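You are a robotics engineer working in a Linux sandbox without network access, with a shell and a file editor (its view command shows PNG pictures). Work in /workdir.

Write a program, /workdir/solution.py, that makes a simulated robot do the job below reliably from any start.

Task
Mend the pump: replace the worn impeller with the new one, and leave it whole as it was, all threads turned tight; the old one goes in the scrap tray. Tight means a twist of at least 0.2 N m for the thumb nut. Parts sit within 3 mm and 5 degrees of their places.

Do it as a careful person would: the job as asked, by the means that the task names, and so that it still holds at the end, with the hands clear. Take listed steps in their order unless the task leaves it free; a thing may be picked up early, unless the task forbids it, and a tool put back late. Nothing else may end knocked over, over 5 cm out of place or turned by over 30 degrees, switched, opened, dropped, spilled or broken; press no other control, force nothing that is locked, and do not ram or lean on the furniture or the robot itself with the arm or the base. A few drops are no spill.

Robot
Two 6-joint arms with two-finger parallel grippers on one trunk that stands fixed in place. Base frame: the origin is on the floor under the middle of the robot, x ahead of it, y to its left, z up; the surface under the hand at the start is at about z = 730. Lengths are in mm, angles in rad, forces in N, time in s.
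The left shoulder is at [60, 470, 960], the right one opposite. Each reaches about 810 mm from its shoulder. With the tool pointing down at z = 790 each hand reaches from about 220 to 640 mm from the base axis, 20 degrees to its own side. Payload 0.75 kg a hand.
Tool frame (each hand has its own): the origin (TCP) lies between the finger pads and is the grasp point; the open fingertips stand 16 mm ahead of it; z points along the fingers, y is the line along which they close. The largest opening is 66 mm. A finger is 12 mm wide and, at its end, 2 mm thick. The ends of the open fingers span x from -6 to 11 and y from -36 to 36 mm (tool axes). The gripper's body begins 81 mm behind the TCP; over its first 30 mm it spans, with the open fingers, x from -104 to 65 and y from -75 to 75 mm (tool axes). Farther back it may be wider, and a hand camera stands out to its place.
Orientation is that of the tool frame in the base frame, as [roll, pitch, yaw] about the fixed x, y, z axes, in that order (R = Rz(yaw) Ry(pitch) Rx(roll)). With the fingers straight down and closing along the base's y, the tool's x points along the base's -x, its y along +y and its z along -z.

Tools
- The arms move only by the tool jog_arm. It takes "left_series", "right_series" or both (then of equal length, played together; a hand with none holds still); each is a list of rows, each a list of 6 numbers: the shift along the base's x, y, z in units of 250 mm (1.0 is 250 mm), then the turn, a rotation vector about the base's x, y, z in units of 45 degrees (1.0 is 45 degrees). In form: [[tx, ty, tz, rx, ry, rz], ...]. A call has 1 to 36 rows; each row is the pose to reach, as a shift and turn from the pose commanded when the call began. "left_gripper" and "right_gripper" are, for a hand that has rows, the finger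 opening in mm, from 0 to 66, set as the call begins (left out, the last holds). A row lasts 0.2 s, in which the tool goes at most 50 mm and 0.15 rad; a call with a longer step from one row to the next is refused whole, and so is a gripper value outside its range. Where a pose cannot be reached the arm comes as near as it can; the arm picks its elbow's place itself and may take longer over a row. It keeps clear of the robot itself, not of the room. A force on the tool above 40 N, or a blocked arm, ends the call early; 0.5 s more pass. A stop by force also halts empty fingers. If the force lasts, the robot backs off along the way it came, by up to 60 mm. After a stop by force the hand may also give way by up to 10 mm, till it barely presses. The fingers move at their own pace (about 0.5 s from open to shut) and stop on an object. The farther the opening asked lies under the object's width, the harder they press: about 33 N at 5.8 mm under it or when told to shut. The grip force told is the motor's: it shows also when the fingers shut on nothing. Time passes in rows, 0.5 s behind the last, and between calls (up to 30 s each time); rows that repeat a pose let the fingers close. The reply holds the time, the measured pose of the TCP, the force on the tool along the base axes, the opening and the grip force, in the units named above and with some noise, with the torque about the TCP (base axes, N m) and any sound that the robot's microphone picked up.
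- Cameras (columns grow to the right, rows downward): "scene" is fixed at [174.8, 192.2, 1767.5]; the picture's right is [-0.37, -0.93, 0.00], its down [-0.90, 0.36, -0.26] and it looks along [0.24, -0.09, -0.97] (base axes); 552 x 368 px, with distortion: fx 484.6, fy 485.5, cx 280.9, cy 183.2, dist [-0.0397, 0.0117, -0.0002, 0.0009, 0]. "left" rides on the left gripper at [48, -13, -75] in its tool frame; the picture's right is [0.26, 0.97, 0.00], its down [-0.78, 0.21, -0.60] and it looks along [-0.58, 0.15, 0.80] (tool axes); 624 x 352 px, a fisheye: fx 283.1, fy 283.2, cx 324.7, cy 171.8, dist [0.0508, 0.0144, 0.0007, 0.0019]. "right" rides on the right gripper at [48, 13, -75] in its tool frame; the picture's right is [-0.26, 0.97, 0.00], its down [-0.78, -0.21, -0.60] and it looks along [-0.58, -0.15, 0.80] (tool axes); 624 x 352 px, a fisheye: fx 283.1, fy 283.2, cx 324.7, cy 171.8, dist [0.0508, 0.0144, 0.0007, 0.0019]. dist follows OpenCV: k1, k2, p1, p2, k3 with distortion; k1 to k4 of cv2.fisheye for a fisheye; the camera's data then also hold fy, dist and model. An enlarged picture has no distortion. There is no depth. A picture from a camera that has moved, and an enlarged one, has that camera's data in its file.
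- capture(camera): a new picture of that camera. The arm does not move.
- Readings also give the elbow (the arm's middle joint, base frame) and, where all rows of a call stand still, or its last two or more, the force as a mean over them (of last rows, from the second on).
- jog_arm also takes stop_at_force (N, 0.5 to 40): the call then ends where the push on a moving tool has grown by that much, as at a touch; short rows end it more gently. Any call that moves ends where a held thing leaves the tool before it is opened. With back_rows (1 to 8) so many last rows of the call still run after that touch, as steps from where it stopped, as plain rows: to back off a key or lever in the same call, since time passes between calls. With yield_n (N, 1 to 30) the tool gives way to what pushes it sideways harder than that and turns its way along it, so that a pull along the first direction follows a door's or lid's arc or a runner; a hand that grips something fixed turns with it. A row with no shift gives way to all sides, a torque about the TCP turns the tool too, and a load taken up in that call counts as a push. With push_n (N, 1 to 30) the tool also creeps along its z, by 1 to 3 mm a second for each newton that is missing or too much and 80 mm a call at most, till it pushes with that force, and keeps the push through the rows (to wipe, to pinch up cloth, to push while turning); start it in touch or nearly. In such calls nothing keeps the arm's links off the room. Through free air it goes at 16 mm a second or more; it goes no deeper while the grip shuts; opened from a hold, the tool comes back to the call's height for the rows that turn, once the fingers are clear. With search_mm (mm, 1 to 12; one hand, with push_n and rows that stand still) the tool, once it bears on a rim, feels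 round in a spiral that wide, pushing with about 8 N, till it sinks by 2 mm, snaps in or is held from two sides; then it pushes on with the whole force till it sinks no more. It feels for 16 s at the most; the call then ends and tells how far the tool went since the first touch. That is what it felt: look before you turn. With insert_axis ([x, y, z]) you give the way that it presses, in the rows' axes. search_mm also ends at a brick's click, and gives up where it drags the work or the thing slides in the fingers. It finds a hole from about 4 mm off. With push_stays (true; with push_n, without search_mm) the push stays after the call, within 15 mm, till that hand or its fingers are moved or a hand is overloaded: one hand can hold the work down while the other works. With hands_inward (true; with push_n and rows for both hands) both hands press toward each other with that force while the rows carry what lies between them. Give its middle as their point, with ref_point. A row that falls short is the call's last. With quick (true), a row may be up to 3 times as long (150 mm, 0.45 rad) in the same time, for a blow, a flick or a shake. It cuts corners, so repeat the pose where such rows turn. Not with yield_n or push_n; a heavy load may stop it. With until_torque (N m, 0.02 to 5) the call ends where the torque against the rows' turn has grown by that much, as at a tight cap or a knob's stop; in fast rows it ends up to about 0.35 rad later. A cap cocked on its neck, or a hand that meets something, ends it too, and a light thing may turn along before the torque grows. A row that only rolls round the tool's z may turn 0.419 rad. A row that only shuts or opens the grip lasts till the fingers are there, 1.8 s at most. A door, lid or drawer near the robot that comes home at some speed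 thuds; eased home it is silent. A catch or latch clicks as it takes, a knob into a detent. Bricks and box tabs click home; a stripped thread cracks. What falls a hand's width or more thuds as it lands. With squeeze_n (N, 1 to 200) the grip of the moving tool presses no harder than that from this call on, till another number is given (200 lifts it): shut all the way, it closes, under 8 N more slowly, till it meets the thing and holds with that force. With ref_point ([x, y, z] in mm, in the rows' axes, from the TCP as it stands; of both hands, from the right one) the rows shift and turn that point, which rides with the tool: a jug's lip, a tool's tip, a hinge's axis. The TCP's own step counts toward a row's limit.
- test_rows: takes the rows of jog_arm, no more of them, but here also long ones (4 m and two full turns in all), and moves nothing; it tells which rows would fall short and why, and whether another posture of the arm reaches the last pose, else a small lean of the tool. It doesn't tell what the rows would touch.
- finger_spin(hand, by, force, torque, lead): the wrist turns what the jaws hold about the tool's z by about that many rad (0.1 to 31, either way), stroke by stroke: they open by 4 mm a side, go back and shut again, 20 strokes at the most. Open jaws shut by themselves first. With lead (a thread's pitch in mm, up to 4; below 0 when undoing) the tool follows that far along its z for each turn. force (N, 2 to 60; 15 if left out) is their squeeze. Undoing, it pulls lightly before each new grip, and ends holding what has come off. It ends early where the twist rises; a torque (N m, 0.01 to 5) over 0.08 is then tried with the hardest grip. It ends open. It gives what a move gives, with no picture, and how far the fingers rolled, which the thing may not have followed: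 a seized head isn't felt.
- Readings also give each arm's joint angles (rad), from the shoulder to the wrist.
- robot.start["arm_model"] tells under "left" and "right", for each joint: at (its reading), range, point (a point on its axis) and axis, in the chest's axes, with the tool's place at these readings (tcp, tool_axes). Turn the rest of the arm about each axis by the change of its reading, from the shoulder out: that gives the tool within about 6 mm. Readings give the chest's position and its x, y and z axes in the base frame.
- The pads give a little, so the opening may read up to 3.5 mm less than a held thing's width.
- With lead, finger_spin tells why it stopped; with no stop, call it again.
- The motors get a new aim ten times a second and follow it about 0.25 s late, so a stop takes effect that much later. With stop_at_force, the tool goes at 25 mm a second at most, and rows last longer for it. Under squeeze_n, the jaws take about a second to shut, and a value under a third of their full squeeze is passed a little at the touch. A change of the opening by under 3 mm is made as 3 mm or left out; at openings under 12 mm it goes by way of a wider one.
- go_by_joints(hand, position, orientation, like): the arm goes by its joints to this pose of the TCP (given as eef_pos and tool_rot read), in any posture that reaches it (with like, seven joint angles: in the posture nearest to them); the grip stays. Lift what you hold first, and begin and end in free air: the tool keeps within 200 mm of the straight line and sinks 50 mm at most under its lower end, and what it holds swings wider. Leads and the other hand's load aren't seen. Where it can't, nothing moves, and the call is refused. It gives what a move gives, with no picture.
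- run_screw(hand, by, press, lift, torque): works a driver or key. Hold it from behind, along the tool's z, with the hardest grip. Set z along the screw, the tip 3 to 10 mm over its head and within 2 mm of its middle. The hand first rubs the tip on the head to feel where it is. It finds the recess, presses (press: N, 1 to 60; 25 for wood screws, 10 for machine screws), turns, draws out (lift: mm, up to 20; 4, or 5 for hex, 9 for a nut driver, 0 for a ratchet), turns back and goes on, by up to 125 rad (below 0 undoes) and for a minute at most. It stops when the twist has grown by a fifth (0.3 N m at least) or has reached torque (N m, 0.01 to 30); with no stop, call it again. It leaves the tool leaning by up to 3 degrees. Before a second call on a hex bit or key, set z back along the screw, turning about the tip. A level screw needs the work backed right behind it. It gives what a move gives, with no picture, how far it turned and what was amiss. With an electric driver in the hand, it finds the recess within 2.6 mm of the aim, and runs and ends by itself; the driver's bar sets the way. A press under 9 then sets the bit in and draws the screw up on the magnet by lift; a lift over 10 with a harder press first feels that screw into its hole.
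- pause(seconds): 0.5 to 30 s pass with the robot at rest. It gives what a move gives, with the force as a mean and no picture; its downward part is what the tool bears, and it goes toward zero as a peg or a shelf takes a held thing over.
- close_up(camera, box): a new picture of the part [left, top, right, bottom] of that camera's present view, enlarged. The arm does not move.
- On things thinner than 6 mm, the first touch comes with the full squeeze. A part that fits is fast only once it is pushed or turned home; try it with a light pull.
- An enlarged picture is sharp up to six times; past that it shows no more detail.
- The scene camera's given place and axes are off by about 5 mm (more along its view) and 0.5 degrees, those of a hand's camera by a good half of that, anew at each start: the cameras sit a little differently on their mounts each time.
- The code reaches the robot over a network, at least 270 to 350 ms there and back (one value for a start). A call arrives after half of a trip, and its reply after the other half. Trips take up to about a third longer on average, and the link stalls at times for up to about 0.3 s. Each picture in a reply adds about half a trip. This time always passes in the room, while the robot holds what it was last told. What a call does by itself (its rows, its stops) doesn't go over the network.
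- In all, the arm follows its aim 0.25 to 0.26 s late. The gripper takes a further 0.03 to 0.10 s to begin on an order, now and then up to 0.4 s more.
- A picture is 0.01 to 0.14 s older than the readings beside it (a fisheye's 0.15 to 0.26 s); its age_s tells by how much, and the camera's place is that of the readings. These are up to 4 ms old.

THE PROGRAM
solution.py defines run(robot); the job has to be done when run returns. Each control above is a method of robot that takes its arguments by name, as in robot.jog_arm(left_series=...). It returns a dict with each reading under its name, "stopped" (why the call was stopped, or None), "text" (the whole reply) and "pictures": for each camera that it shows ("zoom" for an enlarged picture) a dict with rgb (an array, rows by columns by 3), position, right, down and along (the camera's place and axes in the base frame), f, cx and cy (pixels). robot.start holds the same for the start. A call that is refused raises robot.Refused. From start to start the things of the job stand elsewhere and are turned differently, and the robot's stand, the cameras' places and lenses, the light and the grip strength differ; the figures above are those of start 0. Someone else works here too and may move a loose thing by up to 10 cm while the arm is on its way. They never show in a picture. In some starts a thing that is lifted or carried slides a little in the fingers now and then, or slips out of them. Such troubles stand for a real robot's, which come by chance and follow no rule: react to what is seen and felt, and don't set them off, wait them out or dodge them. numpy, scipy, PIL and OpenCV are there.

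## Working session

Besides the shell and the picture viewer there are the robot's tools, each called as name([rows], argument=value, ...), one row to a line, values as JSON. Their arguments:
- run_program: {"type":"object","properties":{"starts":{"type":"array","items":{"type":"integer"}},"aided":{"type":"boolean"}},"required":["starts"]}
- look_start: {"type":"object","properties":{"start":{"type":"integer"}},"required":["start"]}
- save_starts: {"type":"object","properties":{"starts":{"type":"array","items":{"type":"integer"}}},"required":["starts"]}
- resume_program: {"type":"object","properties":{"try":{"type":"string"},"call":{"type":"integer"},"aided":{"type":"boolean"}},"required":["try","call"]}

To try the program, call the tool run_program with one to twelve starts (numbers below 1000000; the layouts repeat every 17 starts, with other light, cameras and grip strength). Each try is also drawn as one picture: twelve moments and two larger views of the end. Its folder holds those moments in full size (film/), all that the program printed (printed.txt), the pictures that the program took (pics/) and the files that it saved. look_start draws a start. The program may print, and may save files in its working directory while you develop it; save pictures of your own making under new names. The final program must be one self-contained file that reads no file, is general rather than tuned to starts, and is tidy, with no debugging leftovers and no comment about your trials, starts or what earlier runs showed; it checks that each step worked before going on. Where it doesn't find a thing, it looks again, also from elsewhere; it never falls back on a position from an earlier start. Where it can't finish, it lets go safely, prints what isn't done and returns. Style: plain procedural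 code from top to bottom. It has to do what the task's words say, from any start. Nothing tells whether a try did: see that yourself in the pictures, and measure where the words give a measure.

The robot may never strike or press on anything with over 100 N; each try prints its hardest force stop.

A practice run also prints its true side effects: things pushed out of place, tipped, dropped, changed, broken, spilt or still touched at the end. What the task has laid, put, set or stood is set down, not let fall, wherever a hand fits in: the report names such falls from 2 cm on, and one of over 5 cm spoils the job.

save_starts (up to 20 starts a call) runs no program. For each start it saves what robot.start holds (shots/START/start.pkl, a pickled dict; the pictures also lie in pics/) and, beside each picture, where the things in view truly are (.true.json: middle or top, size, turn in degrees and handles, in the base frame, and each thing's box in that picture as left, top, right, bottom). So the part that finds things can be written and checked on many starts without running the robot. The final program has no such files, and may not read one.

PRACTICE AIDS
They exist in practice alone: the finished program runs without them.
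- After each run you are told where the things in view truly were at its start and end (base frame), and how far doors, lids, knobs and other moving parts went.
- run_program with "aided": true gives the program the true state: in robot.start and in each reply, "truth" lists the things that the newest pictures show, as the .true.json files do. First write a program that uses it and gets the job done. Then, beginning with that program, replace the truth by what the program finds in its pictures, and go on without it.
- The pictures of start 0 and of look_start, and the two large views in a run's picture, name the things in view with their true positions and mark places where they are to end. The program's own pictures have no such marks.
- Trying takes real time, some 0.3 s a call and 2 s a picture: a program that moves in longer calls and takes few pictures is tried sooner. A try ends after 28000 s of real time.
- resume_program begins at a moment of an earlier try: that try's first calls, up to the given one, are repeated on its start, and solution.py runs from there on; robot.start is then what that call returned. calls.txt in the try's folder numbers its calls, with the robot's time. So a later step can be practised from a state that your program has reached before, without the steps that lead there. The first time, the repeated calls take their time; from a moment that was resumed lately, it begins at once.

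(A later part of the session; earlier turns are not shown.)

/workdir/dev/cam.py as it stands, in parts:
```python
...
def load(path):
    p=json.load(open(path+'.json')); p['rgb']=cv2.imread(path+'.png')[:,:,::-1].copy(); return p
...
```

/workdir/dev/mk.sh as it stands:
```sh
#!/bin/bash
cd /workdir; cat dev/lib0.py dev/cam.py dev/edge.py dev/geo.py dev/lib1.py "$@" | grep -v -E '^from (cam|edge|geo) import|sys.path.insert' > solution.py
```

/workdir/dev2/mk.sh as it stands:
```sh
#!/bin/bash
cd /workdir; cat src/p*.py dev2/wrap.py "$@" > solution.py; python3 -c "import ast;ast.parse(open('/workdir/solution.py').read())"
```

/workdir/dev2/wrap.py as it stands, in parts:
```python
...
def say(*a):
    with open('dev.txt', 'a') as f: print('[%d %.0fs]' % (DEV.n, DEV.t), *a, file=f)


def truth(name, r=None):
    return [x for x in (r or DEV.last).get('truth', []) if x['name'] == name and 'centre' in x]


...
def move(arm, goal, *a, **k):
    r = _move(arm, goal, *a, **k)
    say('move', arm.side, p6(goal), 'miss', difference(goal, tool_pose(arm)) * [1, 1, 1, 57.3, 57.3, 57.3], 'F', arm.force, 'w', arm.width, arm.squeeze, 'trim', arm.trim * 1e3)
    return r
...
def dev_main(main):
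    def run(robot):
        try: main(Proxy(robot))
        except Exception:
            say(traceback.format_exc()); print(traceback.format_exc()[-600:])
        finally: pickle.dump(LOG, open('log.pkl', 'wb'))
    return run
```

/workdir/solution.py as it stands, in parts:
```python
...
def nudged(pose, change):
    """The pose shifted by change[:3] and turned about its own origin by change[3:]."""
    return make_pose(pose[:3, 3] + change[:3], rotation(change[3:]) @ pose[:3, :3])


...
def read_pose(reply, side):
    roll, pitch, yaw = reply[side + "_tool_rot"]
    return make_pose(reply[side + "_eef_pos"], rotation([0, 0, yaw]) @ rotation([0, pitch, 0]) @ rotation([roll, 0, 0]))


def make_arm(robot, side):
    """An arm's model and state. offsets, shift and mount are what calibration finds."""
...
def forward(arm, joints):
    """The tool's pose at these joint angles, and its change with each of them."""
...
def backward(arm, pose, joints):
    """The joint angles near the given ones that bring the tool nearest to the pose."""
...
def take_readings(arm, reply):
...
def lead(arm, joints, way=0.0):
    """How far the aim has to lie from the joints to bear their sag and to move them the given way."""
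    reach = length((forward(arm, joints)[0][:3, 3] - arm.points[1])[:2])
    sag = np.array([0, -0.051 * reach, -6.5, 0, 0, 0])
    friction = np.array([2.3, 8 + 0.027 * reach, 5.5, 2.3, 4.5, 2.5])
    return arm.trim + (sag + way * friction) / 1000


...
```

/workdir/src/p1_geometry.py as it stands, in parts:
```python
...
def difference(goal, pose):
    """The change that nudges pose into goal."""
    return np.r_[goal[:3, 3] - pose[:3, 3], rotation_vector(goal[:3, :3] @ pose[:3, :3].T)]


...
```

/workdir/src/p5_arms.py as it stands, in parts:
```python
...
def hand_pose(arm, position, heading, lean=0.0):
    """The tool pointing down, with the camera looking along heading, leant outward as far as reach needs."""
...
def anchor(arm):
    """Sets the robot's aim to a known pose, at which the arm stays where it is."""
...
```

```bash
cd /workdir; cat > dev2/t3.py <<'EOF'
import sys,pickle; sys.path.insert(0,'/workdir')
from solution import *
D=[]
for s in (0,2,4,9):
    L=pickle.load(open(f'/workdir/runs/009_start{s}/log.pkl','rb'))
    st=pickle.load(open(f'/workdir/shots/{s%17}/start.pkl','rb'))
    arm=make_arm(Record(start=st),'left')
    for l in L:
        if l['name']=='go_by_joints' and l['kw']['hand']=='left':
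            cmd=read_pose({'left_eef_pos':l['kw']['position'],'left_tool_rot':l['kw']['orientation']},'left'); take_readings(arm,l['r'])
        if l['name']=='jog_arm' and 'left_series' in l['kw']:
            rows=np.array(l['kw']['left_series'])*([250]*3+[np.pi/4]*3); take_readings(arm,l['r']); q=arm.joints
            cmd=nudged(cmd,rows[-1]); a=backward(arm,cmd,q); J=forward(arm,q)[1]
            tau=J.T@np.r_[arm.force,arm.torque*1000]/1000
            D.append((s,l['n'],len(rows),(a-q-lead(arm,q))*1e3,tau,J))
            if s==9 and l['n']==14: print(l['r']['text'])
X=np.array([d[3] for d in D]); T=np.array([d[4] for d in D])
for j in range(6): print(j,np.polyfit(X[:,j],T[:,j],1)*1e3,np.corrcoef(X[:,j],T[:,j])[0,1],X[:,j].std(),T[:,j].std())
kp=np.array([300,265,227,60,37,10.])
for d in D:
    if d[0]==9 and d[1]<50: print(d[1],d[2],d[3].round(1),(-d[4]/kp*1e3).round(1))
EOF
cd /tmp; python3 /workdir/dev2/t3.py; grep -E "zero|pause|y\.|gbj" /workdir/runs/006_start0/printed.txt; cat /workdir/runs/007_start9/printed.txt
```

```text
t: 32.0
left_eef_pos: [382.1, 147.9, 910.9]
left_tool_rot: [3.114, -0.006, 2.504]
left_ft_force: [-0.2, 0.0, -1.1]
left_torque: [0.01, -0.05, 0.0]
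left_grip_width: 33.9
left_grip_force: 0.0
left_joint angles: [0.798, 0.412, 0.0, 1.501, -0.03, 1.239, 0.169]
left_elbow: [182.0, 345.0, 1210.8]
right_eef_pos: [334.7, -115.2, 1032.1]
right_tool_rot: [-3.136, 0.0, -3.14]
right_ft_force: [0.9, 0.1, 0.4]
right_torque: [0.04, 0.01, -0.01]
right_grip_width: 65.9
right_grip_force: 0.0
right_joint angles: [0.913, 0.316, 0.0, 1.237, -0.002, 1.593, 0.911]
right_elbow: [152.2, -351.1, 1226.9]
left joints allow a turn about the tool's z of: [3.142, -2.793]
chest position: [-0.2, 0.2, 960.1]
chest axes: [[1.0, 0.0, 0.0], [0.0, 1.0, 0.0], [0.0, 0.0, 1.0]]
0 [-13.79   4.54] -0.09759202581412378 1.6567933890267816 0.23419392971938008
1 [ -2.14 187.62] -0.014015395308768351 3.194510437370973 0.4875178014216553
2 [-17.8   91.11] -0.08565983075598108 4.030034407541151 0.8372276572238343
3 [-3.23 13.25] -0.0852357817851454 2.3282793618594626 0.08829275597739182
4 [-43.91 -90.3 ] -0.3107783599973574 3.7154185469933334 0.5249621446579906
5 [-0.07  2.95] -0.011617817907875725 3.793917053333265 0.023169247821996097
4 13 [ 0.5  4.2  2.7  2.1  1.1 -2.9] [1.4 0.8 1.8 3.5 4.8 2. ]
6 19 [-1.4  1.1 -2.6  1.9 -2.  -2. ] [ 0.1 -0.9 -2.   0.2 -5.  -1.3]
8 30 [-2.8 16.3 -0.   1.6 -1.5 -9.9] [ -0.9   1.5  -1.6  -1.1 -16.3   0.3]
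9 3 [-0.1 -3.8  4.1  0.1 -2.  -1.5] [ 0.6 -0.2  6.   1.5 28.2  3.2]
11 19 [-2.9  6.   0.9  2.   2.  -5.9] [ 0.8  1.1  2.3  1.2  4.1 -1.5]
13 11 [-2.2  5.4 -2.6  0.4 -3.  -1.8] [-1.4 -1.5 -1.8 -3.8 -6.1 -3.6]
14 3 [-1.2  3.9  2.4  0.1 -1.8  4.9] [-0.2 -1.8 -1.4  0.1  0.1 -0.1]
15 3 [-1.4  5.1  2.4  1.5 -1.1 -1.7] [ 0.8 -1.2 -3.3  1.8 -8.  -1.5]
16 3 [-1.3  5.3  2.9  1.1 -4.7 -3. ] [-0.3 -0.3  2.5 -0.9  9.2 -1.6]
18 14 [-1.   5.3  5.3 -0.5 -7.6  0.9] [ -1.2  -7.1 -11.6  -3.4 -45.3   1.6]
19 3 [ -1.3   5.6  10.    1.2 -12.8   2.3] [  0.8  -5.   -8.9   2.2 -36.6   0.5]
20 3 [ -1.    4.9  13.4   0.5 -12.8  -3.3] [-0.6  1.1  1.  -0.6 -0.8  1.5]
21 3 [-0.6  5.5  6.  -0.1 -3.7  2.2] [-0.9  3.4  5.4 -0.6 20.5 -0.8]
22 3 [-0.3  5.6  3.9 -0.8 -1.3  3.8] [ 1.5  3.5  6.9  3.7 29.9  4.2]
23 3 [ 0.1  6.   1.4 -1.4  1.   5.3] [-1.   2.5  4.5 -1.1 18.   4.2]
25 20 [-0.4  4.7 -7.1  1.3  5.5 -3.5] [-0.4  0.5  6.6 -1.  24.2 -2.4]
26 3 [-0.7  3.8 -9.5  0.7  3.7 -1.1] [ -0.7  -3.8  -6.2  -1.  -16.5   1.1]
27 3 [-0.5  4.6 -4.1 -0.3  1.6  1.5] [  0.   -3.5  -6.9   0.7 -18.1   2.7]
29 20 [ 0.3 -2.3  4.1  2.2 -5.6  0.8] [  1.5  -7.7  -9.6   2.8 -30.5   3.6]
30 3 [-0.7 -1.9  5.7  1.8 -4.6  0.9] [-0.2 -1.7 -1.4 -0.1 -2.2 -0.1]
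31 3 [ 0.4  2.4 -4.6 -1.5  1.1 -2.2] [-2.   0.   1.3 -2.9  8.6 -1. ]
32 3 [-0.2 -2.5  4.7  1.1 -5.1 -0.5] [ -1.8  -5.1  -8.5  -3.2 -33.6  -0.5]
34 18 [-2.4  2.2  4.4  2.3 -0.5 -4.1] [ 0.8 -0.2  3.3  1.8 18.3 -2.4]
35 9 [-2.5 -0.4 -1.   1.   4.6 -6.5] [ 0.3 -3.  -5.9  1.4 -9.9  4.7]
36 3 [-3.4 -1.   1.8 -2.1  0.9  3.1] [-1.1 -0.9 -0.3 -1.9  2.8  0.9]
37 3 [-0.9  1.6 -0.2  2.9  1.2 -3.3] [ 0.1 -0.3 -0.7 -1.1 -1.2 -5. ]
38 3 [-2.6 -0.5  2.4  2.  -0.  -1.9] [ 0.3  0.4  2.1  0.9  2.5 -2.8]
39 6 [ -3.    3.6   5.4   5.8 -10.5  -9.7] [-0.1 -0.8  0.6 -0.3  3.7  0.1]
40 3 [-3.2  2.5  8.9  6.8 -8.  -6.1] [ 0.3  1.2 -0.   0.4 -4.   0.1]
41 3 [-0.4  4.1  5.  -1.4  2.7 -1. ] [-0.7  0.6  1.7 -1.1  6.8 -0.1]
42 3 [ -3.6   1.5   6.9   5.   -4.2 -10. ] [-0.6 -1.6 -4.6 -1.  -8.4  1.7]
43 3 [ -4.1   2.9   6.3   5.3  -2.5 -12.2] [-0.2  0.7  0.8 -1.4  3.6 -4.2]
44 3 [ 1.9  2.   4.7 -4.3 -0.9  3.6] [ 0.  -0.8 -3.  -1.1 -6.6 -3. ]
45 10 [-2.6 -4.   3.5  1.9 -0.8  0.8] [-0.6 -0.6  1.1 -2.1  2.5 -1.6]
46 8 [ 0.5 -1.2  0.3  2.6 -0.2  0.1] [ -0.7  -2.7  -5.6  -2.1 -10.8  -1.4]
47 8 [-5.4  0.4  3.2  3.9  0.2 -7.4] [ 0.4 -0.2 -1.1 -0.  -2.4 -1.1]
48 3 [-0.6  0.1  1.7  0.5  4.7 -1.1] [-2.1 -1.2 -0.1 -4.1  1.6 -2.9]
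49 3 [ 0.5 -0.1  1.9  1.7  5.2 -1.5] [-0.6 -1.2  1.6 -1.9 12.3 -2.3]
zero1 5.7 [ 0 -2 -2  0  0  0] [ 0.5 -0.5  0.6]
zero1 6.8 [ 0 -2 -4  0  0  0] [ 0.8 -0.7  1.1]
zero1 7.9 [ 0 -4 -4  0  0  0] [ 0.6 -0.7  1.8]
zero1 8.9 [ 0 -4 -5  0  0  0] [ 0.8 -0.8  2.2]
zero1 10.1 [ 0 -4 -5  0  0  0] [ 1.2 -1.   2.4]
zero5 12.0 [ 2 -5 -5  0  0  0] [ 1.4 -1.3  3. ]
zero5 13.8 [ 2 -5 -7  0  2  0] [ 1.5 -1.4  3.6]
zero5 15.7 [ 2 -7 -7  0  2  2] [ 1.7 -1.5  4. ]
pause 17.1 [ 2 -7 -7  0  2  2] [ 1.8 -1.8  4.3]
pause 18.4 [ 2 -7 -9  0  2  2] [ 1.9 -1.9  4.6]
pause 19.8 [ 2 -9 -9  0  2  2] [ 2.  -1.9  4.8]
y.5 20.8 [ 2 -9 -9  0  2  2] [ 2.1 -1.9  4.9]
y.5 21.9 [ 2 -9 -9  0  2  2] [ 2.3 -1.9  5.2]
y.5 23.0 [ 2 -9 -9  0  5  2] [ 1.7 -1.7  5.5]
y.5 24.1 [  2  -9 -11   0   5   2] [ 1.9 -1.7  5.8]
y.5 25.1 [  2 -11 -11   0   7   2] [ 2.1 -1.4  6.3]
y.5 26.2 [ -2 -11 -12   0   7  -1] [ 2.9 -0.4  6.7]
y.5 27.2 [ -2 -11 -12   0   7  -1] [ 3.1 -0.3  7. ]
y.5 28.3 [ -2 -11 -12   0   7  -1] [ 3.2 -0.3  7.2]
y.01 29.4 [ -4 -11 -12   0   7  -1] [ 3.2 -0.1  7.4]
y.01 30.4 [ -4 -12 -12   0   7  -1] [ 3.2 -0.1  7.6]
y.01 31.5 [ -4 -12 -12   0   7  -1] [ 3.2 -0.1  7.8]
y.01 32.6 [ -4 -12 -12   0   7  -1] [ 3.2 -0.2  8. ]
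y.01 33.6 [ -4 -12 -12   0   9  -1] [ 3.2 -0.2  8.1]
y.01 34.7 [ -4 -14 -14   0   9  -1] [ 3.2 -0.2  8.3]
y.01 35.8 [ -4 -14 -14   0   9  -1] [ 3.2 -0.2  8.5]
y.01 36.9 [ -4 -14 -14   0   9  -1] [ 3.1 -0.5  8.6]
gbj 38.0 [ -4 -14 -14   0  12  -1] [ 2.6 -0.1  8.8]
gbj 39.0 [ -4 -14 -14  -2  12  -1] [ 2.9 -0.2  9. ]
gbj 40.1 [ -4 -14 -16  -2  12  -1] [ 3.1 -0.1  9.3]
gbj 41.2 [ -4 -14 -16  -2  12  -1] [ 3.4 -0.2  9.4]
jog 36.8 [-11 -13 -10  26  25 -24] [0.4  0.15 8.2 ]
jog 39.3 [-10 -13  -6  23  18 -20] [0.2  0.35 7.  ]
jog 41.7 [-11 -21  11  24   9 -22] [-3.1   1.85  6.  ]
jog 44.1 [-11 -16   0  25  15 -24] [-0.7   1.05  6.8 ]
slow 47.7 [ -9 -15  -5  24  19 -21] [-0.3   0.05  7.5 ]
slow 51.4 [ -9 -17  -4  24  21 -20] [-0.7   0.15  8.5 ]
slow 55.0 [-10 -14  -4  25  17 -21] [-0.2   0.15  6.9 ]
slow 58.6 [ -9 -15  -5  24  20 -21] [-0.4  -0.05  7.6 ]
gbj 60.7 [-3 -1  1  3  3 -3] [-0.6   1.25  0.1 ]
gbj 62.8 [-2  0 -2  3  5 -3] [-0.1   0.65  0.3 ]
gbj 64.9 [ 0  1 -2  2  5 -1] [-0.6  -0.15  0.  ]
gbj 67.0 [ 2  2 -3  2  6  2] [-0.8  -1.05 -0.1 ]
```

```bash
cd /workdir; cat > dev2/x2.py <<'EOF'

def main(robot):
    left = make_arm(robot, 'left'); anchor(left)
    g = hand_pose(left, np.array([400., 470, 850]), 0); move(left, g); left.trim[:] = 0; anchor(left)
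    base = forward(left, left.aim)[0]; cur = np.zeros(6); U = np.array([250] * 3 + [np.pi / 4] * 3)
    mode = int(round(truth('pump cover', robot.start)[0]['centre'][1]))
    def go(seq, tag):
        nonlocal cur
        rows = [((np.array(s) - cur) / U).tolist() for s in seq]; cur = np.array(seq[-1], float)
        take_readings(left, robot.jog_arm(left_series=rows))
        a = backward(left, nudged(base, cur), left.joints)
        say(tag, 'aim-q', ((a - left.joints - lead(left, left.joints)) * 1e3).round(1), 'cart', difference(nudged(base, cur), forward(left, left.joints + lead(left, left.joints))[0]) * [1, 1, 1, 1e3, 1e3, 1e3])
    if mode == 230:
        for d in (1, 2, 4, 8, 16):
            for k in range(10):
                t = cur + [0, d * (1 if k < 5 else -1), 0, 0, 0, 0]; go([t] * 3, 'y%d' % d)
    elif mode == 130:
        for d in (5, 10, 20, 40, 100):
            for k in range(10):
                t = cur + [0, 0, 0, 0, 0, d * 1e-3 * (1 if k < 5 else -1)]; go([t] * 3, 'r%d' % d)
    else:
        for name, sh in (('ease', [.5, .75, .9, .97, .995, 1, 1]), ('tiny', [.999, 1, 1]), ('one', [1]), ('long', [1] * 8), ('slow', list(np.arange(1, 9) / 8))):
            for k in range(10):
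                d = np.array([0, 16 * (1 if k < 5 else -1), 0, 0, 0, 0]); go([cur + d * s for s in sh], name)
run = dev_main(main)
EOF
dev2/mk.sh dev2/x2.py
```

```text
(no output)
```

run_program(starts=[0,4,9], aided=true)

```text
start 0: the program ran to its end; ended at 79 s after 53 calls; force stops 0; side effects: none; picture: runs/010_start0/film.png
truly, at the start (base frame, mm): new impeller middle [466.0, 67.0, 753.0], turned -152.0 degrees; pump cover middle [429.0, 230.0, 852.0], turned -90.0 degrees; inlet strainer middle [429.0, 230.0, 863.0], turned -90.0 degrees; thumb nut middle [429.0, 296.0, 858.0], turned -90.0 degrees; thumb nut middle [429.0, 164.0, 858.0], turned -90.0 degrees; scrap tray top [339.0, -40.0, 746.0], turned -90.0 degrees; scrap tray middle [339.0, -40.0, 754.0], turned -90.0 degrees; coolant pump middle [436.0, 230.0, 802.0], turned -90.0 degrees; pump board middle [409.0, 230.0, 742.0], turned -90.0 degrees
truly, at the end (base frame, mm): new impeller middle [466.0, 67.0, 753.0], turned -152.0 degrees; pump cover middle [429.0, 230.0, 852.0], turned -90.0 degrees; inlet strainer middle [429.0, 230.0, 863.0], turned -90.0 degrees; thumb nut middle [429.0, 296.0, 858.0], turned -90.0 degrees; thumb nut middle [429.0, 164.0, 858.0], turned -90.0 degrees; scrap tray top [339.0, -40.0, 746.0], turned -90.0 degrees; coolant pump middle [436.0, 230.0, 802.0], turned -90.0 degrees; pump board middle [409.0, 230.0, 742.0], turned -90.0 degrees; scrap tray middle [339.0, -40.0, 754.0], turned -90.0 degrees; leaflet middle [736.0, 255.0, 863.0], turned -80.0 degrees

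start 4: the program ran to its end; ended at 78 s after 53 calls; force stops 0; side effects: none; picture: runs/010_start4/film.png
truly, at the start (base frame, mm): new impeller middle [446.0, -21.0, 753.0], turned -179.0 degrees; pump cover middle [429.0, 130.0, 852.0], turned -90.0 degrees; inlet strainer middle [429.0, 130.0, 863.0], turned -90.0 degrees; thumb nut middle [429.0, 196.0, 858.0], turned -90.0 degrees; thumb nut middle [429.0, 64.0, 858.0], turned -90.0 degrees; scrap tray top [339.0, -140.0, 746.0], turned -90.0 degrees; coolant pump middle [436.0, 130.0, 802.0], turned -90.0 degrees; pump board middle [409.0, 130.0, 742.0], turned -90.0 degrees; scrap tray middle [339.0, -140.0, 754.0], turned -90.0 degrees
truly, at the end (base frame, mm): new impeller middle [446.0, -21.0, 753.0], turned -179.0 degrees; pump cover middle [429.0, 130.0, 852.0], turned -90.0 degrees; inlet strainer middle [429.0, 130.0, 863.0], turned -90.0 degrees; thumb nut middle [429.0, 196.0, 858.0], turned -90.0 degrees; thumb nut middle [429.0, 64.0, 858.0], turned -90.0 degrees; scrap tray top [339.0, -140.0, 746.0], turned -90.0 degrees; coolant pump middle [436.0, 130.0, 802.0], turned -90.0 degrees; scrap tray middle [339.0, -140.0, 754.0], turned -90.0 degrees; pump board middle [409.0, 130.0, 742.0], turned -90.0 degrees

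start 9: the program ran to its end; ended at 101 s after 53 calls; force stops 0; side effects: none; picture: runs/010_start9/film.png
truly, at the start (base frame, mm): new impeller middle [478.0, -239.0, 753.0], turned -119.0 degrees; pump cover middle [379.0, 80.0, 852.0], turned -90.0 degrees; inlet strainer middle [379.0, 80.0, 863.0], turned -90.0 degrees; thumb nut middle [379.0, 146.0, 858.0], turned -90.0 degrees; thumb nut middle [379.0, 14.0, 858.0], turned -90.0 degrees; scrap tray top [457.0, -76.0, 746.0], turned -179.0 degrees; coolant pump middle [386.0, 80.0, 802.0], turned -90.0 degrees; pump board middle [359.0, 80.0, 742.0], turned -90.0 degrees; scrap tray middle [457.0, -76.0, 754.0], turned -179.0 degrees; leaflet middle [670.0, 64.0, 863.0], turned -99.0 degrees
truly, at the end (base frame, mm): new impeller middle [478.0, -239.0, 753.0], turned -119.0 degrees; pump cover middle [379.0, 80.0, 852.0], turned -90.0 degrees; inlet strainer middle [379.0, 80.0, 863.0], turned -90.0 degrees; thumb nut middle [379.0, 146.0, 858.0], turned -90.0 degrees; thumb nut middle [379.0, 14.0, 858.0], turned -90.0 degrees; scrap tray top [457.0, -76.0, 746.0], turned -179.0 degrees; scrap tray middle [457.0, -76.0, 754.0], turned -179.0 degrees; coolant pump middle [386.0, 80.0, 802.0], turned -90.0 degrees; pump board middle [359.0, 80.0, 742.0], turned -90.0 degrees; leaflet middle [670.0, 64.0, 863.0], turned -99.0 degrees
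```

```bash
cd /workdir; for s in 0 4 9; do sed 's/  */ /g' runs/010_start$s/dev.txt | cut -d' ' -f3- | cut -c1-120; done
```

```text
move left (400.0 470.0 850.0 | h -0.0 tilt 0.0 0.0) miss [-2.5 -0.8 -0.8 -0.03 0.29 0.09] F [4.4 1.2 0.4] w 66.0 0.1 tri
y1 aim-q [-0.6 -0. -0. -1.2 -2. 0.2] cart [ 0.4 0.39 0.02 0.94 -2.02 0.03]
y1 aim-q [-0.6 0.9 -0.1 -1.1 -2.9 0.1] cart [ 0.51 0.38 -0.28 0.87 -2.03 0.03]
y1 aim-q [ 1.6 0.8 1.4 -1.3 -2.2 2.4] cart [-0.19 -0.35 -0.61 0.94 0.01 0.03]
y1 aim-q [-1.1 0.8 1.9 -1.2 -2.7 -0.3] cart [-0.28 0.55 -0.71 0.93 0.01 0.03]
y1 aim-q [-1.1 0.8 1.4 -1.1 -2.2 -0.4] cart [-0.19 0.54 -0.61 0.86 0.01 0.03]
y1 aim-q [ 1.8 0.3 2.2 -1.2 -2.5 2.6] cart [-0.39 -0.46 -0.62 0.86 0.02 0.03]
y1 aim-q [ 4.8 0.2 2.8 -1.3 -3. 5.6] cart [-0.49 -1.46 -0.72 0.86 0.02 0.03]
y1 aim-q [ 2.6 1. 2.5 0.1 -1.5 2.5] cart [-0.78 -0.94 -0.94 -0.2 2.04 -0. ]
y1 aim-q [ 2.9 1.2 2.6 0.1 -1.8 2.9] cart [-0.78 -1.03 -1.04 -0.14 2.04 -0. ]
y1 aim-q [ 5.8 0.8 4. -0.1 -2.8 5.9] cart [-1.08 -2.03 -1.25 -0.14 2.06 -0. ]
y2 aim-q [ 1.1 1.7 4.4 0.1 -4.1 1.1] cart [-1.07 -0.43 -1.65 -0.17 2.06 -0. ]
y2 aim-q [ 1.4 1.7 5. 0.3 -4.6 1.2] cart [-1.17 -0.56 -1.75 -0.31 2.06 -0. ]
y2 aim-q [-2.4 0.8 5.9 0.5 -4.6 -2.7] cart [-1.47 0.73 -1.67 -0.36 2.08 -0. ]
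y2 aim-q [-3.3 0.9 7. 0.7 -5.8 -3.8] cart [-1.66 1.01 -1.97 -0.48 2.09 -0.01]
y2 aim-q [-1.6 1.4 7.3 0.8 -6.5 -0.1] cart [-1.66 0.38 -2.18 -0.71 2.08 1.99]
y2 aim-q [ 2.8 2. 7.2 0.5 -5.1 4.5] cart [-1.95 -1.11 -2.39 -0.67 4.1 1.99]
y2 aim-q [ 0.5 1. 8.2 0.4 -5.1 0.2] cart [-2.26 -0.28 -2.3 -0.43 4.12 -0. ]
y2 aim-q [-1.2 1.6 6.9 0.3 -4.4 -1.4] cart [-1.96 0.35 -2.19 -0.25 4.1 -0. ]
y2 aim-q [ 1.7 0.6 8. 0.1 -6.5 1.6] cart [-1.86 -0.63 -2.08 -0.18 2.1 -0. ]
y2 aim-q [-0. 0.9 7.1 -0. -5.9 0. ] cart [-1.66 0. -1.97 0. 2.09 0. ]
y4 aim-q [-5. 1.6 6.9 0.4 -6.4 -5.3] cart [-1.56 1.67 -2.17 -0.16 2.08 -0. ]
y4 aim-q [-6.5 1. 6.4 0.7 -5.4 -7. ] cart [-1.56 2.13 -1.87 -0.4 2.08 -0. ]
y4 aim-q [-3.9 2.3 4.5 1. -4.7 -2.6] cart [-1.06 1.16 -1.86 -0.79 2.05 1.99]
y4 aim-q [-4.8 2.9 3.6 1.4 -4.4 -5.7] cart [-0.86 1.42 -1.85 -1.01 2.04 -0.01]
y4 aim-q [-4.5 2.7 3.9 1.7 -4.5 -3.6] cart [-0.96 1.27 -1.87 -1.34 2.04 1.99]
y4 aim-q [ 2.5 2.2 4.3 1.3 -4.4 3.7] cart [-0.96 -1.11 -1.76 -1.23 2.04 1.99]
y4 aim-q [ 1.6 1.5 4.9 1. -4.3 1. ] cart [-1.17 -0.76 -1.66 -0.88 2.06 -0.01]
y4 aim-q [ 1.1 1.5 4.9 0.6 -4.3 2.7] cart [-1.17 -0.51 -1.66 -0.63 2.06 1.99]
y4 aim-q [ 4.2 0.3 4.9 -0.1 3.9 4.2] cart [-2.68 -1.47 -1.31 -0.18 9.14 0. ]
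y4 aim-q [ 3.6 0.9 4. -1.6 2.2 4.7] cart [-2.08 -1.02 -1.29 1.11 7.11 0.04]
y8 aim-q [-0.2 1.2 2.6 -1.1 3.2 0.5] cart [-1.78 0.2 -1.08 0.64 7.09 0.03]
y8 aim-q [-4.8 2.6 1.9 2.4 2.7 -6.3] cart [-1.58 1.22 -1.38 -2. 7.08 -0.04]
y8 aim-q [-5.8 3.7 -1.1 2.9 4.5 -5.7] cart [-0.98 1.52 -1.08 -2.58 7.04 1.95]
y8 aim-q [-5.1 5.9 -3.3 3.4 4.7 -5.2] cart [-0.36 1.21 -1.28 -3.15 7. 1.95]
y8 aim-q [-1.9 7.3 -4.9 4. 4. -2.5] cart [ 0.35 0.1 -1.39 -3.79 5.94 1.94]
y8 aim-q [ 5.1 5.8 -0.6 3.3 2.1 5. ] cart [-0.55 -2.33 -1.9 -3.4 7. 1.95]
y8 aim-q [ 4.9 3. 3.1 -0.1 1. 5. ] cart [-1.56 -1.83 -1.81 -0.61 7.06 0.02]
y8 aim-q [ 4. 2.3 5.5 -0.6 -0.7 4.4] cart [-2.16 -1.42 -2.11 -0.03 7.1 0.03]
y8 aim-q [ 4.1 1.9 5.2 -1.1 0. 4.9] cart [-2.17 -1.32 -1.9 0.53 7.11 0.03]
y8 aim-q [ 4.2 2. 5. -1.6 0.1 5.3] cart [-2.17 -1.22 -1.89 1.09 7.11 0.04]
y16 aim-q [-0.7 2.6 3.7 2.4 -0.1 -2.2] cart [-1.67 -0.2 -1.79 -2.1 6.08 -0.04]
y16 aim-q [ 0.3 5.1 0.9 4.2 -5.7 -0.4] cart [ 0.36 -0.71 -1.95 -3.3 -0.04 1.94]
y16 aim-q [-1.4 11.2 -5.5 2.7 -3.6 -1.1] cart [ 1.69 0.3 -2.57 -2.36 1.85 1.99]
y16 aim-q [ -2.7 18. -11.5 3. -1.2 -0.6] cart [ 2.74 1.02 -3.53 -3.28 4.74 3.99]
y16 aim-q [ -6.2 25.1 -10.6 4.9 -1.6 -7.3] cart [ 1.52 1.85 -6.31 -6.43 11.76 1.93]
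y16 aim-q [ 1.5 15.7 3.8 1.3 -7.1 2.7] cart [-1.41 -0.99 -6.42 -3.36 11.95 2.01]
y16 aim-q [ 2.6 8.7 11.1 1. -9.5 2. ] cart [-3.06 -1.51 -5.68 -2.25 10.09 0.02]
y16 aim-q [ 3.2 3.9 7.6 -0.6 -6.4 4.6] cart [-1.92 -1.22 -3.15 -0.16 5.06 1.05]
y16 aim-q [ 0.1 -0. 6.7 1.5 -6.6 -0.9] cart [-1.27 -0.3 -1.57 -1.13 0.06 -0.01]
y16 aim-q [ 1.5 -0.5 6.5 -0. -5.9 1.5] cart [-1.27 -0.51 -1.35 -0.04 0.07 -0. ]
move left (400.0 470.0 850.0 | h -0.0 tilt 0.0 0.0) miss [-1.5 0.5 -0.8 0.02 -0. 0.02] F [ 1.1 -0.5 -0.2] w 65.9 0.1 tri
r5 aim-q [ 0.4 0.2 0.6 -0.2 0.2 5.5] cart [-0.3 -0.1 -0.21 -0.01 1.02 5. ]
r5 aim-q [-0.1 0.7 0.3 -1.9 1. 7.1] cart [-0.4 0.3 -0.32 1.27 2.03 6.03]
r5 aim-q [ 0.8 1.2 0. -0.4 0.8 5.1] cart [-0.29 -0.2 -0.41 0.22 2.02 4. ]
r5 aim-q [-0.5 0.9 0.9 0.5 0.2 3.2] cart [-0.49 0.1 -0.52 -0.45 2.01 3.98]
r5 aim-q [ 0. 1.1 0.6 1.9 0.3 -1.2] cart [-0.39 -0.3 -0.52 -1.44 1.98 -0.04]
r5 aim-q [-0. 1.1 1.1 2. -0.1 -6.4] cart [-0.49 -0.3 -0.62 -1.44 1.99 -5.04]
r5 aim-q [-0.7 1.1 1.5 0.9 -0.6 -2.3] cart [-0.59 0.1 -0.73 -0.63 2.02 -1.02]
r5 aim-q [-0.5 1.3 1.1 1. -0.4 -7.1] cart [-0.49 0. -0.72 -0.63 2.01 -6.02]
r5 aim-q [ 0.1 1.3 1.1 2.5 -0.4 -9.5] cart [-0.49 -0.4 -0.72 -1.71 2.01 -8.05]
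r5 aim-q [-0.2 1.5 1.2 1.1 -0.7 -4.9] cart [-0.48 -0.1 -0.82 -0.72 2.02 -4.02]
r10 aim-q [-0.3 1. 2. -1.8 -1. 2.8] cart [-0.68 0.4 -0.83 1.37 2.05 2.03]
r10 aim-q [-0.6 1.5 1.8 2. -1.2 0.1] cart [-0.58 -0.1 -0.93 -1.58 2. 1.96]
r10 aim-q [-0.1 1.5 2.2 -1.1 -1.6 7.6] cart [-0.68 0.2 -1.03 0.69 2.05 7.01]
r10 aim-q [-0.3 1.4 2.8 1.4 -3.2 -5.2] cart [-0.58 -0.1 -1.13 -0.97 0.97 -4.04]
r10 aim-q [-0.5 1.9 2.5 -0.1 -2.3 1.6] cart [-0.68 0.21 -1.23 0.08 2.01 1.99]
r10 aim-q [-0.9 2.3 2.3 4.1 -2.7 -9.6] cart [-0.57 -0.29 -1.33 -2.94 1.88 -6.09]
r10 aim-q [ 0.3 2.4 2.1 -0.7 2.5 2.7] cart [-1.58 0. -1.37 0.47 7.09 2.01]
r10 aim-q [ 0.2 2.7 1.3 2.2 3. -6.3] cart [-1.38 -0.4 -1.26 -1.55 7.03 -5.05]
r10 aim-q [-0.9 2.4 1.7 0.7 -4.1 0.6] cart [-0.07 0.2 -1.21 -0.6 -0. 1.98]
r10 aim-q [-0.8 2.4 1.7 -1.5 -2.1 3.4] cart [-0.48 0.5 -1.22 1.13 2.02 3.21]
r20 aim-q [ 0.3 2.9 1.8 -2.1 0.3 5.7] cart [-1.07 0.2 -1.45 1.48 5.08 4.03]
r20 aim-q [-0.1 2.6 1.4 4.3 0.9 -6.9] cart [-0.98 -0.6 -1.25 -3.13 4.9 -4.1 ]
r20 aim-q [-0.5 2.3 1.9 6.4 0.5 -5.6] cart [-1.08 -0.79 -1.25 -4.8 4.73 -1.14]
r20 aim-q [-0.6 2.6 1.8 0.6 0.5 -2. ] cart [-1.08 0.11 -1.35 -0.42 4.95 -1.03]
r20 aim-q [-1.3 2.9 1.4 5.4 1.2 -0.8] cart [-1.08 -0.39 -1.35 -4.2 5.55 3.86]
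r20 aim-q [ 0.9 3. 1.3 -2. 0.8 5.2] cart [-0.98 0. -1.35 1.45 5.11 3.02]
r20 aim-q [ -0.5 2.8 2.1 3.8 -0. -10. ] cart [-1.07 -0.39 -1.45 -2.67 4.84 -7.09]
r20 aim-q [0.1 3.6 0.7 1.7 1.6 2.1] cart [-0.97 -0.3 -1.45 -1.33 5.99 2.95]
r20 aim-q [ -1.2 2.5 2.9 7.4 -0.5 -11. ] cart [-1.27 -0.69 -1.56 -5.47 4.94 -5.15]
r20 aim-q [ 0.4 2.9 2.4 -1.5 -0.2 0.4] cart [-1.17 0.1 -1.55 1.2 5.06 -0.97]
r40 aim-q [ 0.8 2.8 2.9 1.6 -0.7 4.7] cart [-1.27 -0.5 -1.66 -1.35 5. 4.95]
r40 aim-q [-2.1 3.6 1.6 6.1 1.3 -8.1] cart [-1.27 -0.19 -1.66 -4.5 6.64 -2.15]
r40 aim-q [ 1.2 3.8 1.4 -0.1 1.7 -1.8] cart [-1.27 -0.4 -1.66 0.12 6.95 -3.03]
r40 aim-q [-0.1 3.2 2.2 4.2 0.9 0.1] cart [-1.37 -0.59 -1.66 -3.23 6.33 2.87]
r40 aim-q [0.9 4.1 1.4 0.7 1.1 2.4] cart [-1.17 -0.39 -1.76 -0.55 6.6 1.93]
r40 aim-q [ 0.4 3.7 1.9 3. 0.8 -11.5] cart [ -1.27 -0.59 -1.76 -1.99 6.47 -10.1 ]
r40 aim-q [-0.3 3.6 2.1 2.5 1. -2.9] cart [-1.37 -0.29 -1.76 -1.87 6.71 -1.08]
r40 aim-q [ 1.3 3.3 3. -3.6 -1.1 6.6] cart [-1.27 0.1 -1.86 2.63 5.21 3.05]
r40 aim-q [ 0.4 4. 2. 1.7 -1. -9.7] cart [-0.96 -0.4 -1.85 -1.04 4.98 -9.04]
r40 aim-q [ 0.4 4.3 1.5 -1.5 -0.8 -0.6] cart [-0.86 0.1 -1.84 1.22 5.05 -1.97]
r100 aim-q [ 1.4 4.1 1.7 2.7 -1.1 -0.4] cart [-0.86 -0.9 -1.84 -2.09 4.74 -0.08]
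r100 aim-q [-1. 3.9 2.1 2.2 -3.7 -0.4] cart [-0.46 0.02 -1.83 -1.68 2.25 1.9 ]
r100 aim-q [-1. 4.7 1.3 3.4 -0.6 -5.2] cart [-0.86 -0.18 -1.94 -2.47 5.43 -2.15]
r100 aim-q [-1.9 4.9 1.5 5.5 -0.6 -9.6] cart [-0.96 -0.17 -2.05 -4.05 5.93 -4.23]
r100 aim-q [ 0.2 5.5 1. 0.5 -4.4 3.8] cart [-0.05 -0.17 -2.11 -0.52 2.04 3.83]
r100 aim-q [-1.1 5. 1.8 -0.3 -1.1 -3. ] cart [-0.96 0.43 -2.15 0.34 5.65 -2.1 ]
r100 aim-q [ -2.7 4.7 2.2 4.6 -1.9 -13.8] cart [-0.96 0.23 -2.15 -3.26 5.13 -8.18]
r100 aim-q [ -2.7 4.1 3.1 4. -3.2 -10.3] cart [-0.96 0.32 -2.15 -2.86 4.03 -5.14]
r100 aim-q [ 0.2 4.4 2.2 0.3 -0.7 -4. ] cart [-1.16 -0.09 -2.06 -0.08 5.95 -4.03]
r100 aim-q [-1.2 4.2 3. 5.3 -2.2 -8.6] cart [-1.16 -0.39 -2.16 -3.88 5.05 -4.1 ]
move left (400.0 470.0 850.0 | h -0.0 tilt 0.0 0.0) miss [-0.3 -0.2 -0.7 -0.03 -0.11 0.15] F [-0.5 0.4 -0.9] w 65.9 0.0 
ease aim-q [-2. 2.7 -3.5 1.1 6.9 0.3] cart [-0.3 0.5 -0.13 -1.12 6.01 2.99]
ease aim-q [-3. 5.3 -3.7 2.4 2.6 -1.5] cart [ 0.33 0.71 -0.95 -2.22 3.96 2.98]
ease aim-q [-4.7 10.8 -4. 3.2 -0.6 -3.8] cart [ 0.39 1.22 -2.82 -3.28 5.92 2.97]
ease aim-q [-2.3 18.6 -7.9 3.8 2.9 -1.7] cart [ 0.55 0.32 -4.63 -5.42 12.87 2.95]
ease aim-q [-3.2 17.5 -3.3 4.4 -0.2 -0.9] cart [-0.51 0.33 -5.39 -6.55 12.86 4.94]
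ease aim-q [ 2. 7.4 7.8 4.8 -5.3 2. ] cart [-2.36 -1.9 -4.44 -5.57 9.01 2.94]
ease aim-q [-0.1 0.7 7.5 4. -5.7 0.3] cart [-1.73 -0.81 -2. -3.43 2.02 2.96]
ease aim-q [ 1. -5.2 8.6 2.3 -8.2 0.6] cart [-1.08 -0.81 -0.19 -1.31 -4.98 0.99]
ease aim-q [ 1.4 -7.3 7.5 0.5 -5.2 4.1] cart [-1.12 -0.61 0.75 -0.25 -4.96 3. ]
ease aim-q [-0.6 -7.4 5.8 1.3 -3.4 -0.4] cart [-0.83 0. 1.18 -1.02 -4.96 0.98]
tiny aim-q [-5.2 -5.8 3.1 4.3 -0.1 -4.9] cart [-0.63 1.12 1.27 -3.08 -2.97 2.94]
tiny aim-q [-3.4 -2.8 -0.9 5.9 1. -4.1] cart [ 0.39 0.3 1.17 -4.24 -3.04 2.93]
tiny aim-q [-2.1 2.3 -7.9 4.9 2.9 -1.3] cart [ 2.21 0.29 1.07 -3.4 -3.18 3.95]
tiny aim-q [ 0.3 9.7 -7.6 3.7 0.3 0.9] cart [ 1.99 -0.31 -1.55 -3.33 1.78 2.98]
tiny aim-q [ 2.7 19.5 -6.8 4.4 1.3 4. ] cart [ 0.8 -1.49 -5.26 -6.66 12.79 3.94]
tiny aim-q [ 5.3 11.2 3.3 3.7 -0.7 7. ] cart [-1.75 -2.82 -4.73 -5.65 12.97 3.95]
tiny aim-q [ 1.7 2.7 5.3 2.1 -3.7 3.4] cart [-1.43 -1.11 -2.19 -2.28 4. 2.99]
tiny aim-q [ 4.7 -2.3 6.4 3.3 -6.8 5.6] cart [-0.67 -2.23 -0.69 -2.44 -3. 2.97]
tiny aim-q [ 3.4 -5.7 2.8 0.6 -6.1 4. ] cart [ 0.78 -1.22 1.33 -0.07 -9.05 1. ]
tiny aim-q [ 4.1 -6.4 4.3 1.4 -6.8 4.2] cart [ 0.38 -1.62 1.23 -1.15 -9.02 0.98]
one aim-q [-2.8 -4.5 1.3 3.3 -5.8 -2.9] cart [ 1.08 0.51 1.24 -2.13 -9.06 1.96]
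one aim-q [ 0.3 -1.5 -1.2 2.3 -4.3 0.9] cart [ 1.5 -0.31 0.81 -1.13 -7.11 1.99]
one aim-q [-3.3 5. -5.8 4.5 -0.9 -1.1] cart [ 1.84 0.7 -0.35 -3.21 -2.16 4.96]
one aim-q [-2.9 11.1 -2.2 4.8 0.9 -1. ] cart [-0.48 0.21 -3.36 -5.47 8.92 4.94]
one aim-q [-4. 17.9 -6.2 7.3 1.7 -4.5] cart [ 0.18 0.33 -4.86 -8.51 11.84 3.88]
one aim-q [ 4.4 8.6 7.6 4. -3.4 5.9] cart [-2.65 -2.71 -4.86 -5.64 12.02 3.94]
one aim-q [-0.6 1.5 14.6 3.6 -4.4 -0.9] cart [-4.8 -1. -4.03 -4.38 11.19 1.95]
one aim-q [-4.7 -4. 13.9 2.7 -7.5 -5.4] cart [-3.56 0.91 -1.89 -2.16 2.16 0.98]
one aim-q [-4.2 -7.9 13. 0.1 -7.9 -3.2] cart [-2.7 1.31 -0.31 0.13 -2.87 1.01]
one aim-q [-5.8 -7.7 10.3 1.3 -5.5 -5.6] cart [-2.11 1.83 0.23 -0.89 -2.89 0.98]
long aim-q [-7.9 -6.6 6.1 0.4 -4.4 -7.1] cart [-0.92 2.63 0.87 0.03 -4.96 1.01]
long aim-q [-2.7 -2.5 -0.1 0.4 -0.5 -2. ] cart [ 0.3 0.9 0.87 -0.02 -3.05 1.01]
long aim-q [-4.3 2.8 -5. 1.7 1.3 -4.3] cart [ 1.23 1.41 0.23 -1.08 -1.13 1.01]
long aim-q [-2.9 9. -2.7 1.2 0.8 -2.7] cart [-0.2 0.81 -2.54 -2.21 6.89 1.02]
long aim-q [-5.3 18.6 -5.9 2.7 2. -6. ] cart [-0.32 1.44 -5.17 -5.23 13.85 0.98]
long aim-q [ 4.5 9.3 5.3 -0.3 -1.4 5.7] cart [-2.36 -2.02 -4.55 -2.39 13. 1.04]
long aim-q [ 5.2 1.4 4.5 -1.4 -4.1 5.1] cart [-0.84 -1.73 -1.57 0.73 1.97 -0.94]
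long aim-q [ 4.4 -3.5 3.2 -0.7 -3.9 3.9] cart [ 0.01 -1.43 0.45 0.86 -4.04 -0.97]
long aim-q [ 4.6 -5.8 0.8 -3.6 -0.2 6. ] cart [ 0.37 -1.03 1.81 2.97 -5.04 -0.94]
long aim-q [ 3.6 -6.8 3.6 -2.8 -1.8 4.4] cart [-0.33 -0.82 1.5 2.11 -4.99 -0.96]
slow aim-q [-3.5 -4.3 0.8 -1.2 0.5 -3.7] cart [-0.02 1.41 1.3 1.17 -3.01 -0.97]
slow aim-q [-2.8 -0.6 -2.8 0.4 0.4 -4.1] cart [ 1. 1. 0.89 0.04 -3.08 -0.98]
slow aim-q [-2.6 5.5 -6. 0.8 4.5 -2.1] cart [ 0.74 0.9 -0.5 -1.11 3.89 1.02]
slow aim-q [-1.9 12.3 -5. 1.1 5.9 -1.5] cart [-0.59 0.41 -3.16 -3.22 12.92 1.01]
slow aim-q [-2.8 19.8 -8.5 1.4 3.2 -0.7] cart [ 0.48 0.93 -4.95 -4.32 13.8 3.01]
slow aim-q [ 6. 10. 5.6 -0.6 -1.4 7.4] cart [-2.45 -2.52 -4.86 -2.43 14. 1.04]
slow aim-q [ 1.8 2.2 11.4 -0.1 -4.4 0.9] cart [-3.61 -1.11 -3.48 -1.2 9.12 -0.97]
slow aim-q [ 4.2 -3.5 6.8 -2.5 -3.5 4.8] cart [-1.48 -1.23 -0.41 1.86 0.03 -0.94]
slow aim-q [ 0.9 -6.1 8. -3.8 -5. 2.4] cart [-1.51 0.19 0.24 3.06 -2.94 -0.93]
slow aim-q [ 2.4 -6.4 4.3 -4.1 -2.9 2.9] cart [-0.43 -0.21 1.19 3.17 -4.98 -2.12]
```

```bash
cd /workdir; cat > dev2/mont.py <<'EOF'
import sys,cv2,numpy as np
# usage: mont.py cols scale [x0,y0,x1,y1] files...
cols=int(sys.argv[1]); sc=float(sys.argv[2]); a=sys.argv[3:]; crop=None
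if ',' in a[0] and not a[0].endswith(('png','jpg')): crop=[int(v) for v in a[0].split(',')]; a=a[1:]
ims=[]
for f in a:
    im=cv2.imread(f)
    if crop: im=im[crop[1]:crop[3],crop[0]:crop[2]]
    im=cv2.resize(im,None,fx=sc,fy=sc,interpolation=cv2.INTER_AREA if sc<1 else cv2.INTER_CUBIC)
    cv2.putText(im,f.replace('runs/','').replace('pics/','').replace('fits/','f')[:-4],(3,14),cv2.FONT_HERSHEY_SIMPLEX,.45,(0,255,255),1); ims.append(im)
H=max(i.shape[0] for i in ims); W=max(i.shape[1] for i in ims)
out=np.zeros((H*((len(ims)+cols-1)//cols),W*cols,3),np.uint8)
for k,i in enumerate(ims): out[k//cols*H:k//cols*H+i.shape[0],k%cols*W:k%cols*W+i.shape[1]]=i
cv2.imwrite('/workdir/v.png',out)
EOF
python3 dev2/mont.py 2 0.75 runs/009_start9/fits/{005,010,011,016,017}.jpg runs/009_start2/fits/007.jpg
```

```text
(no output)
```

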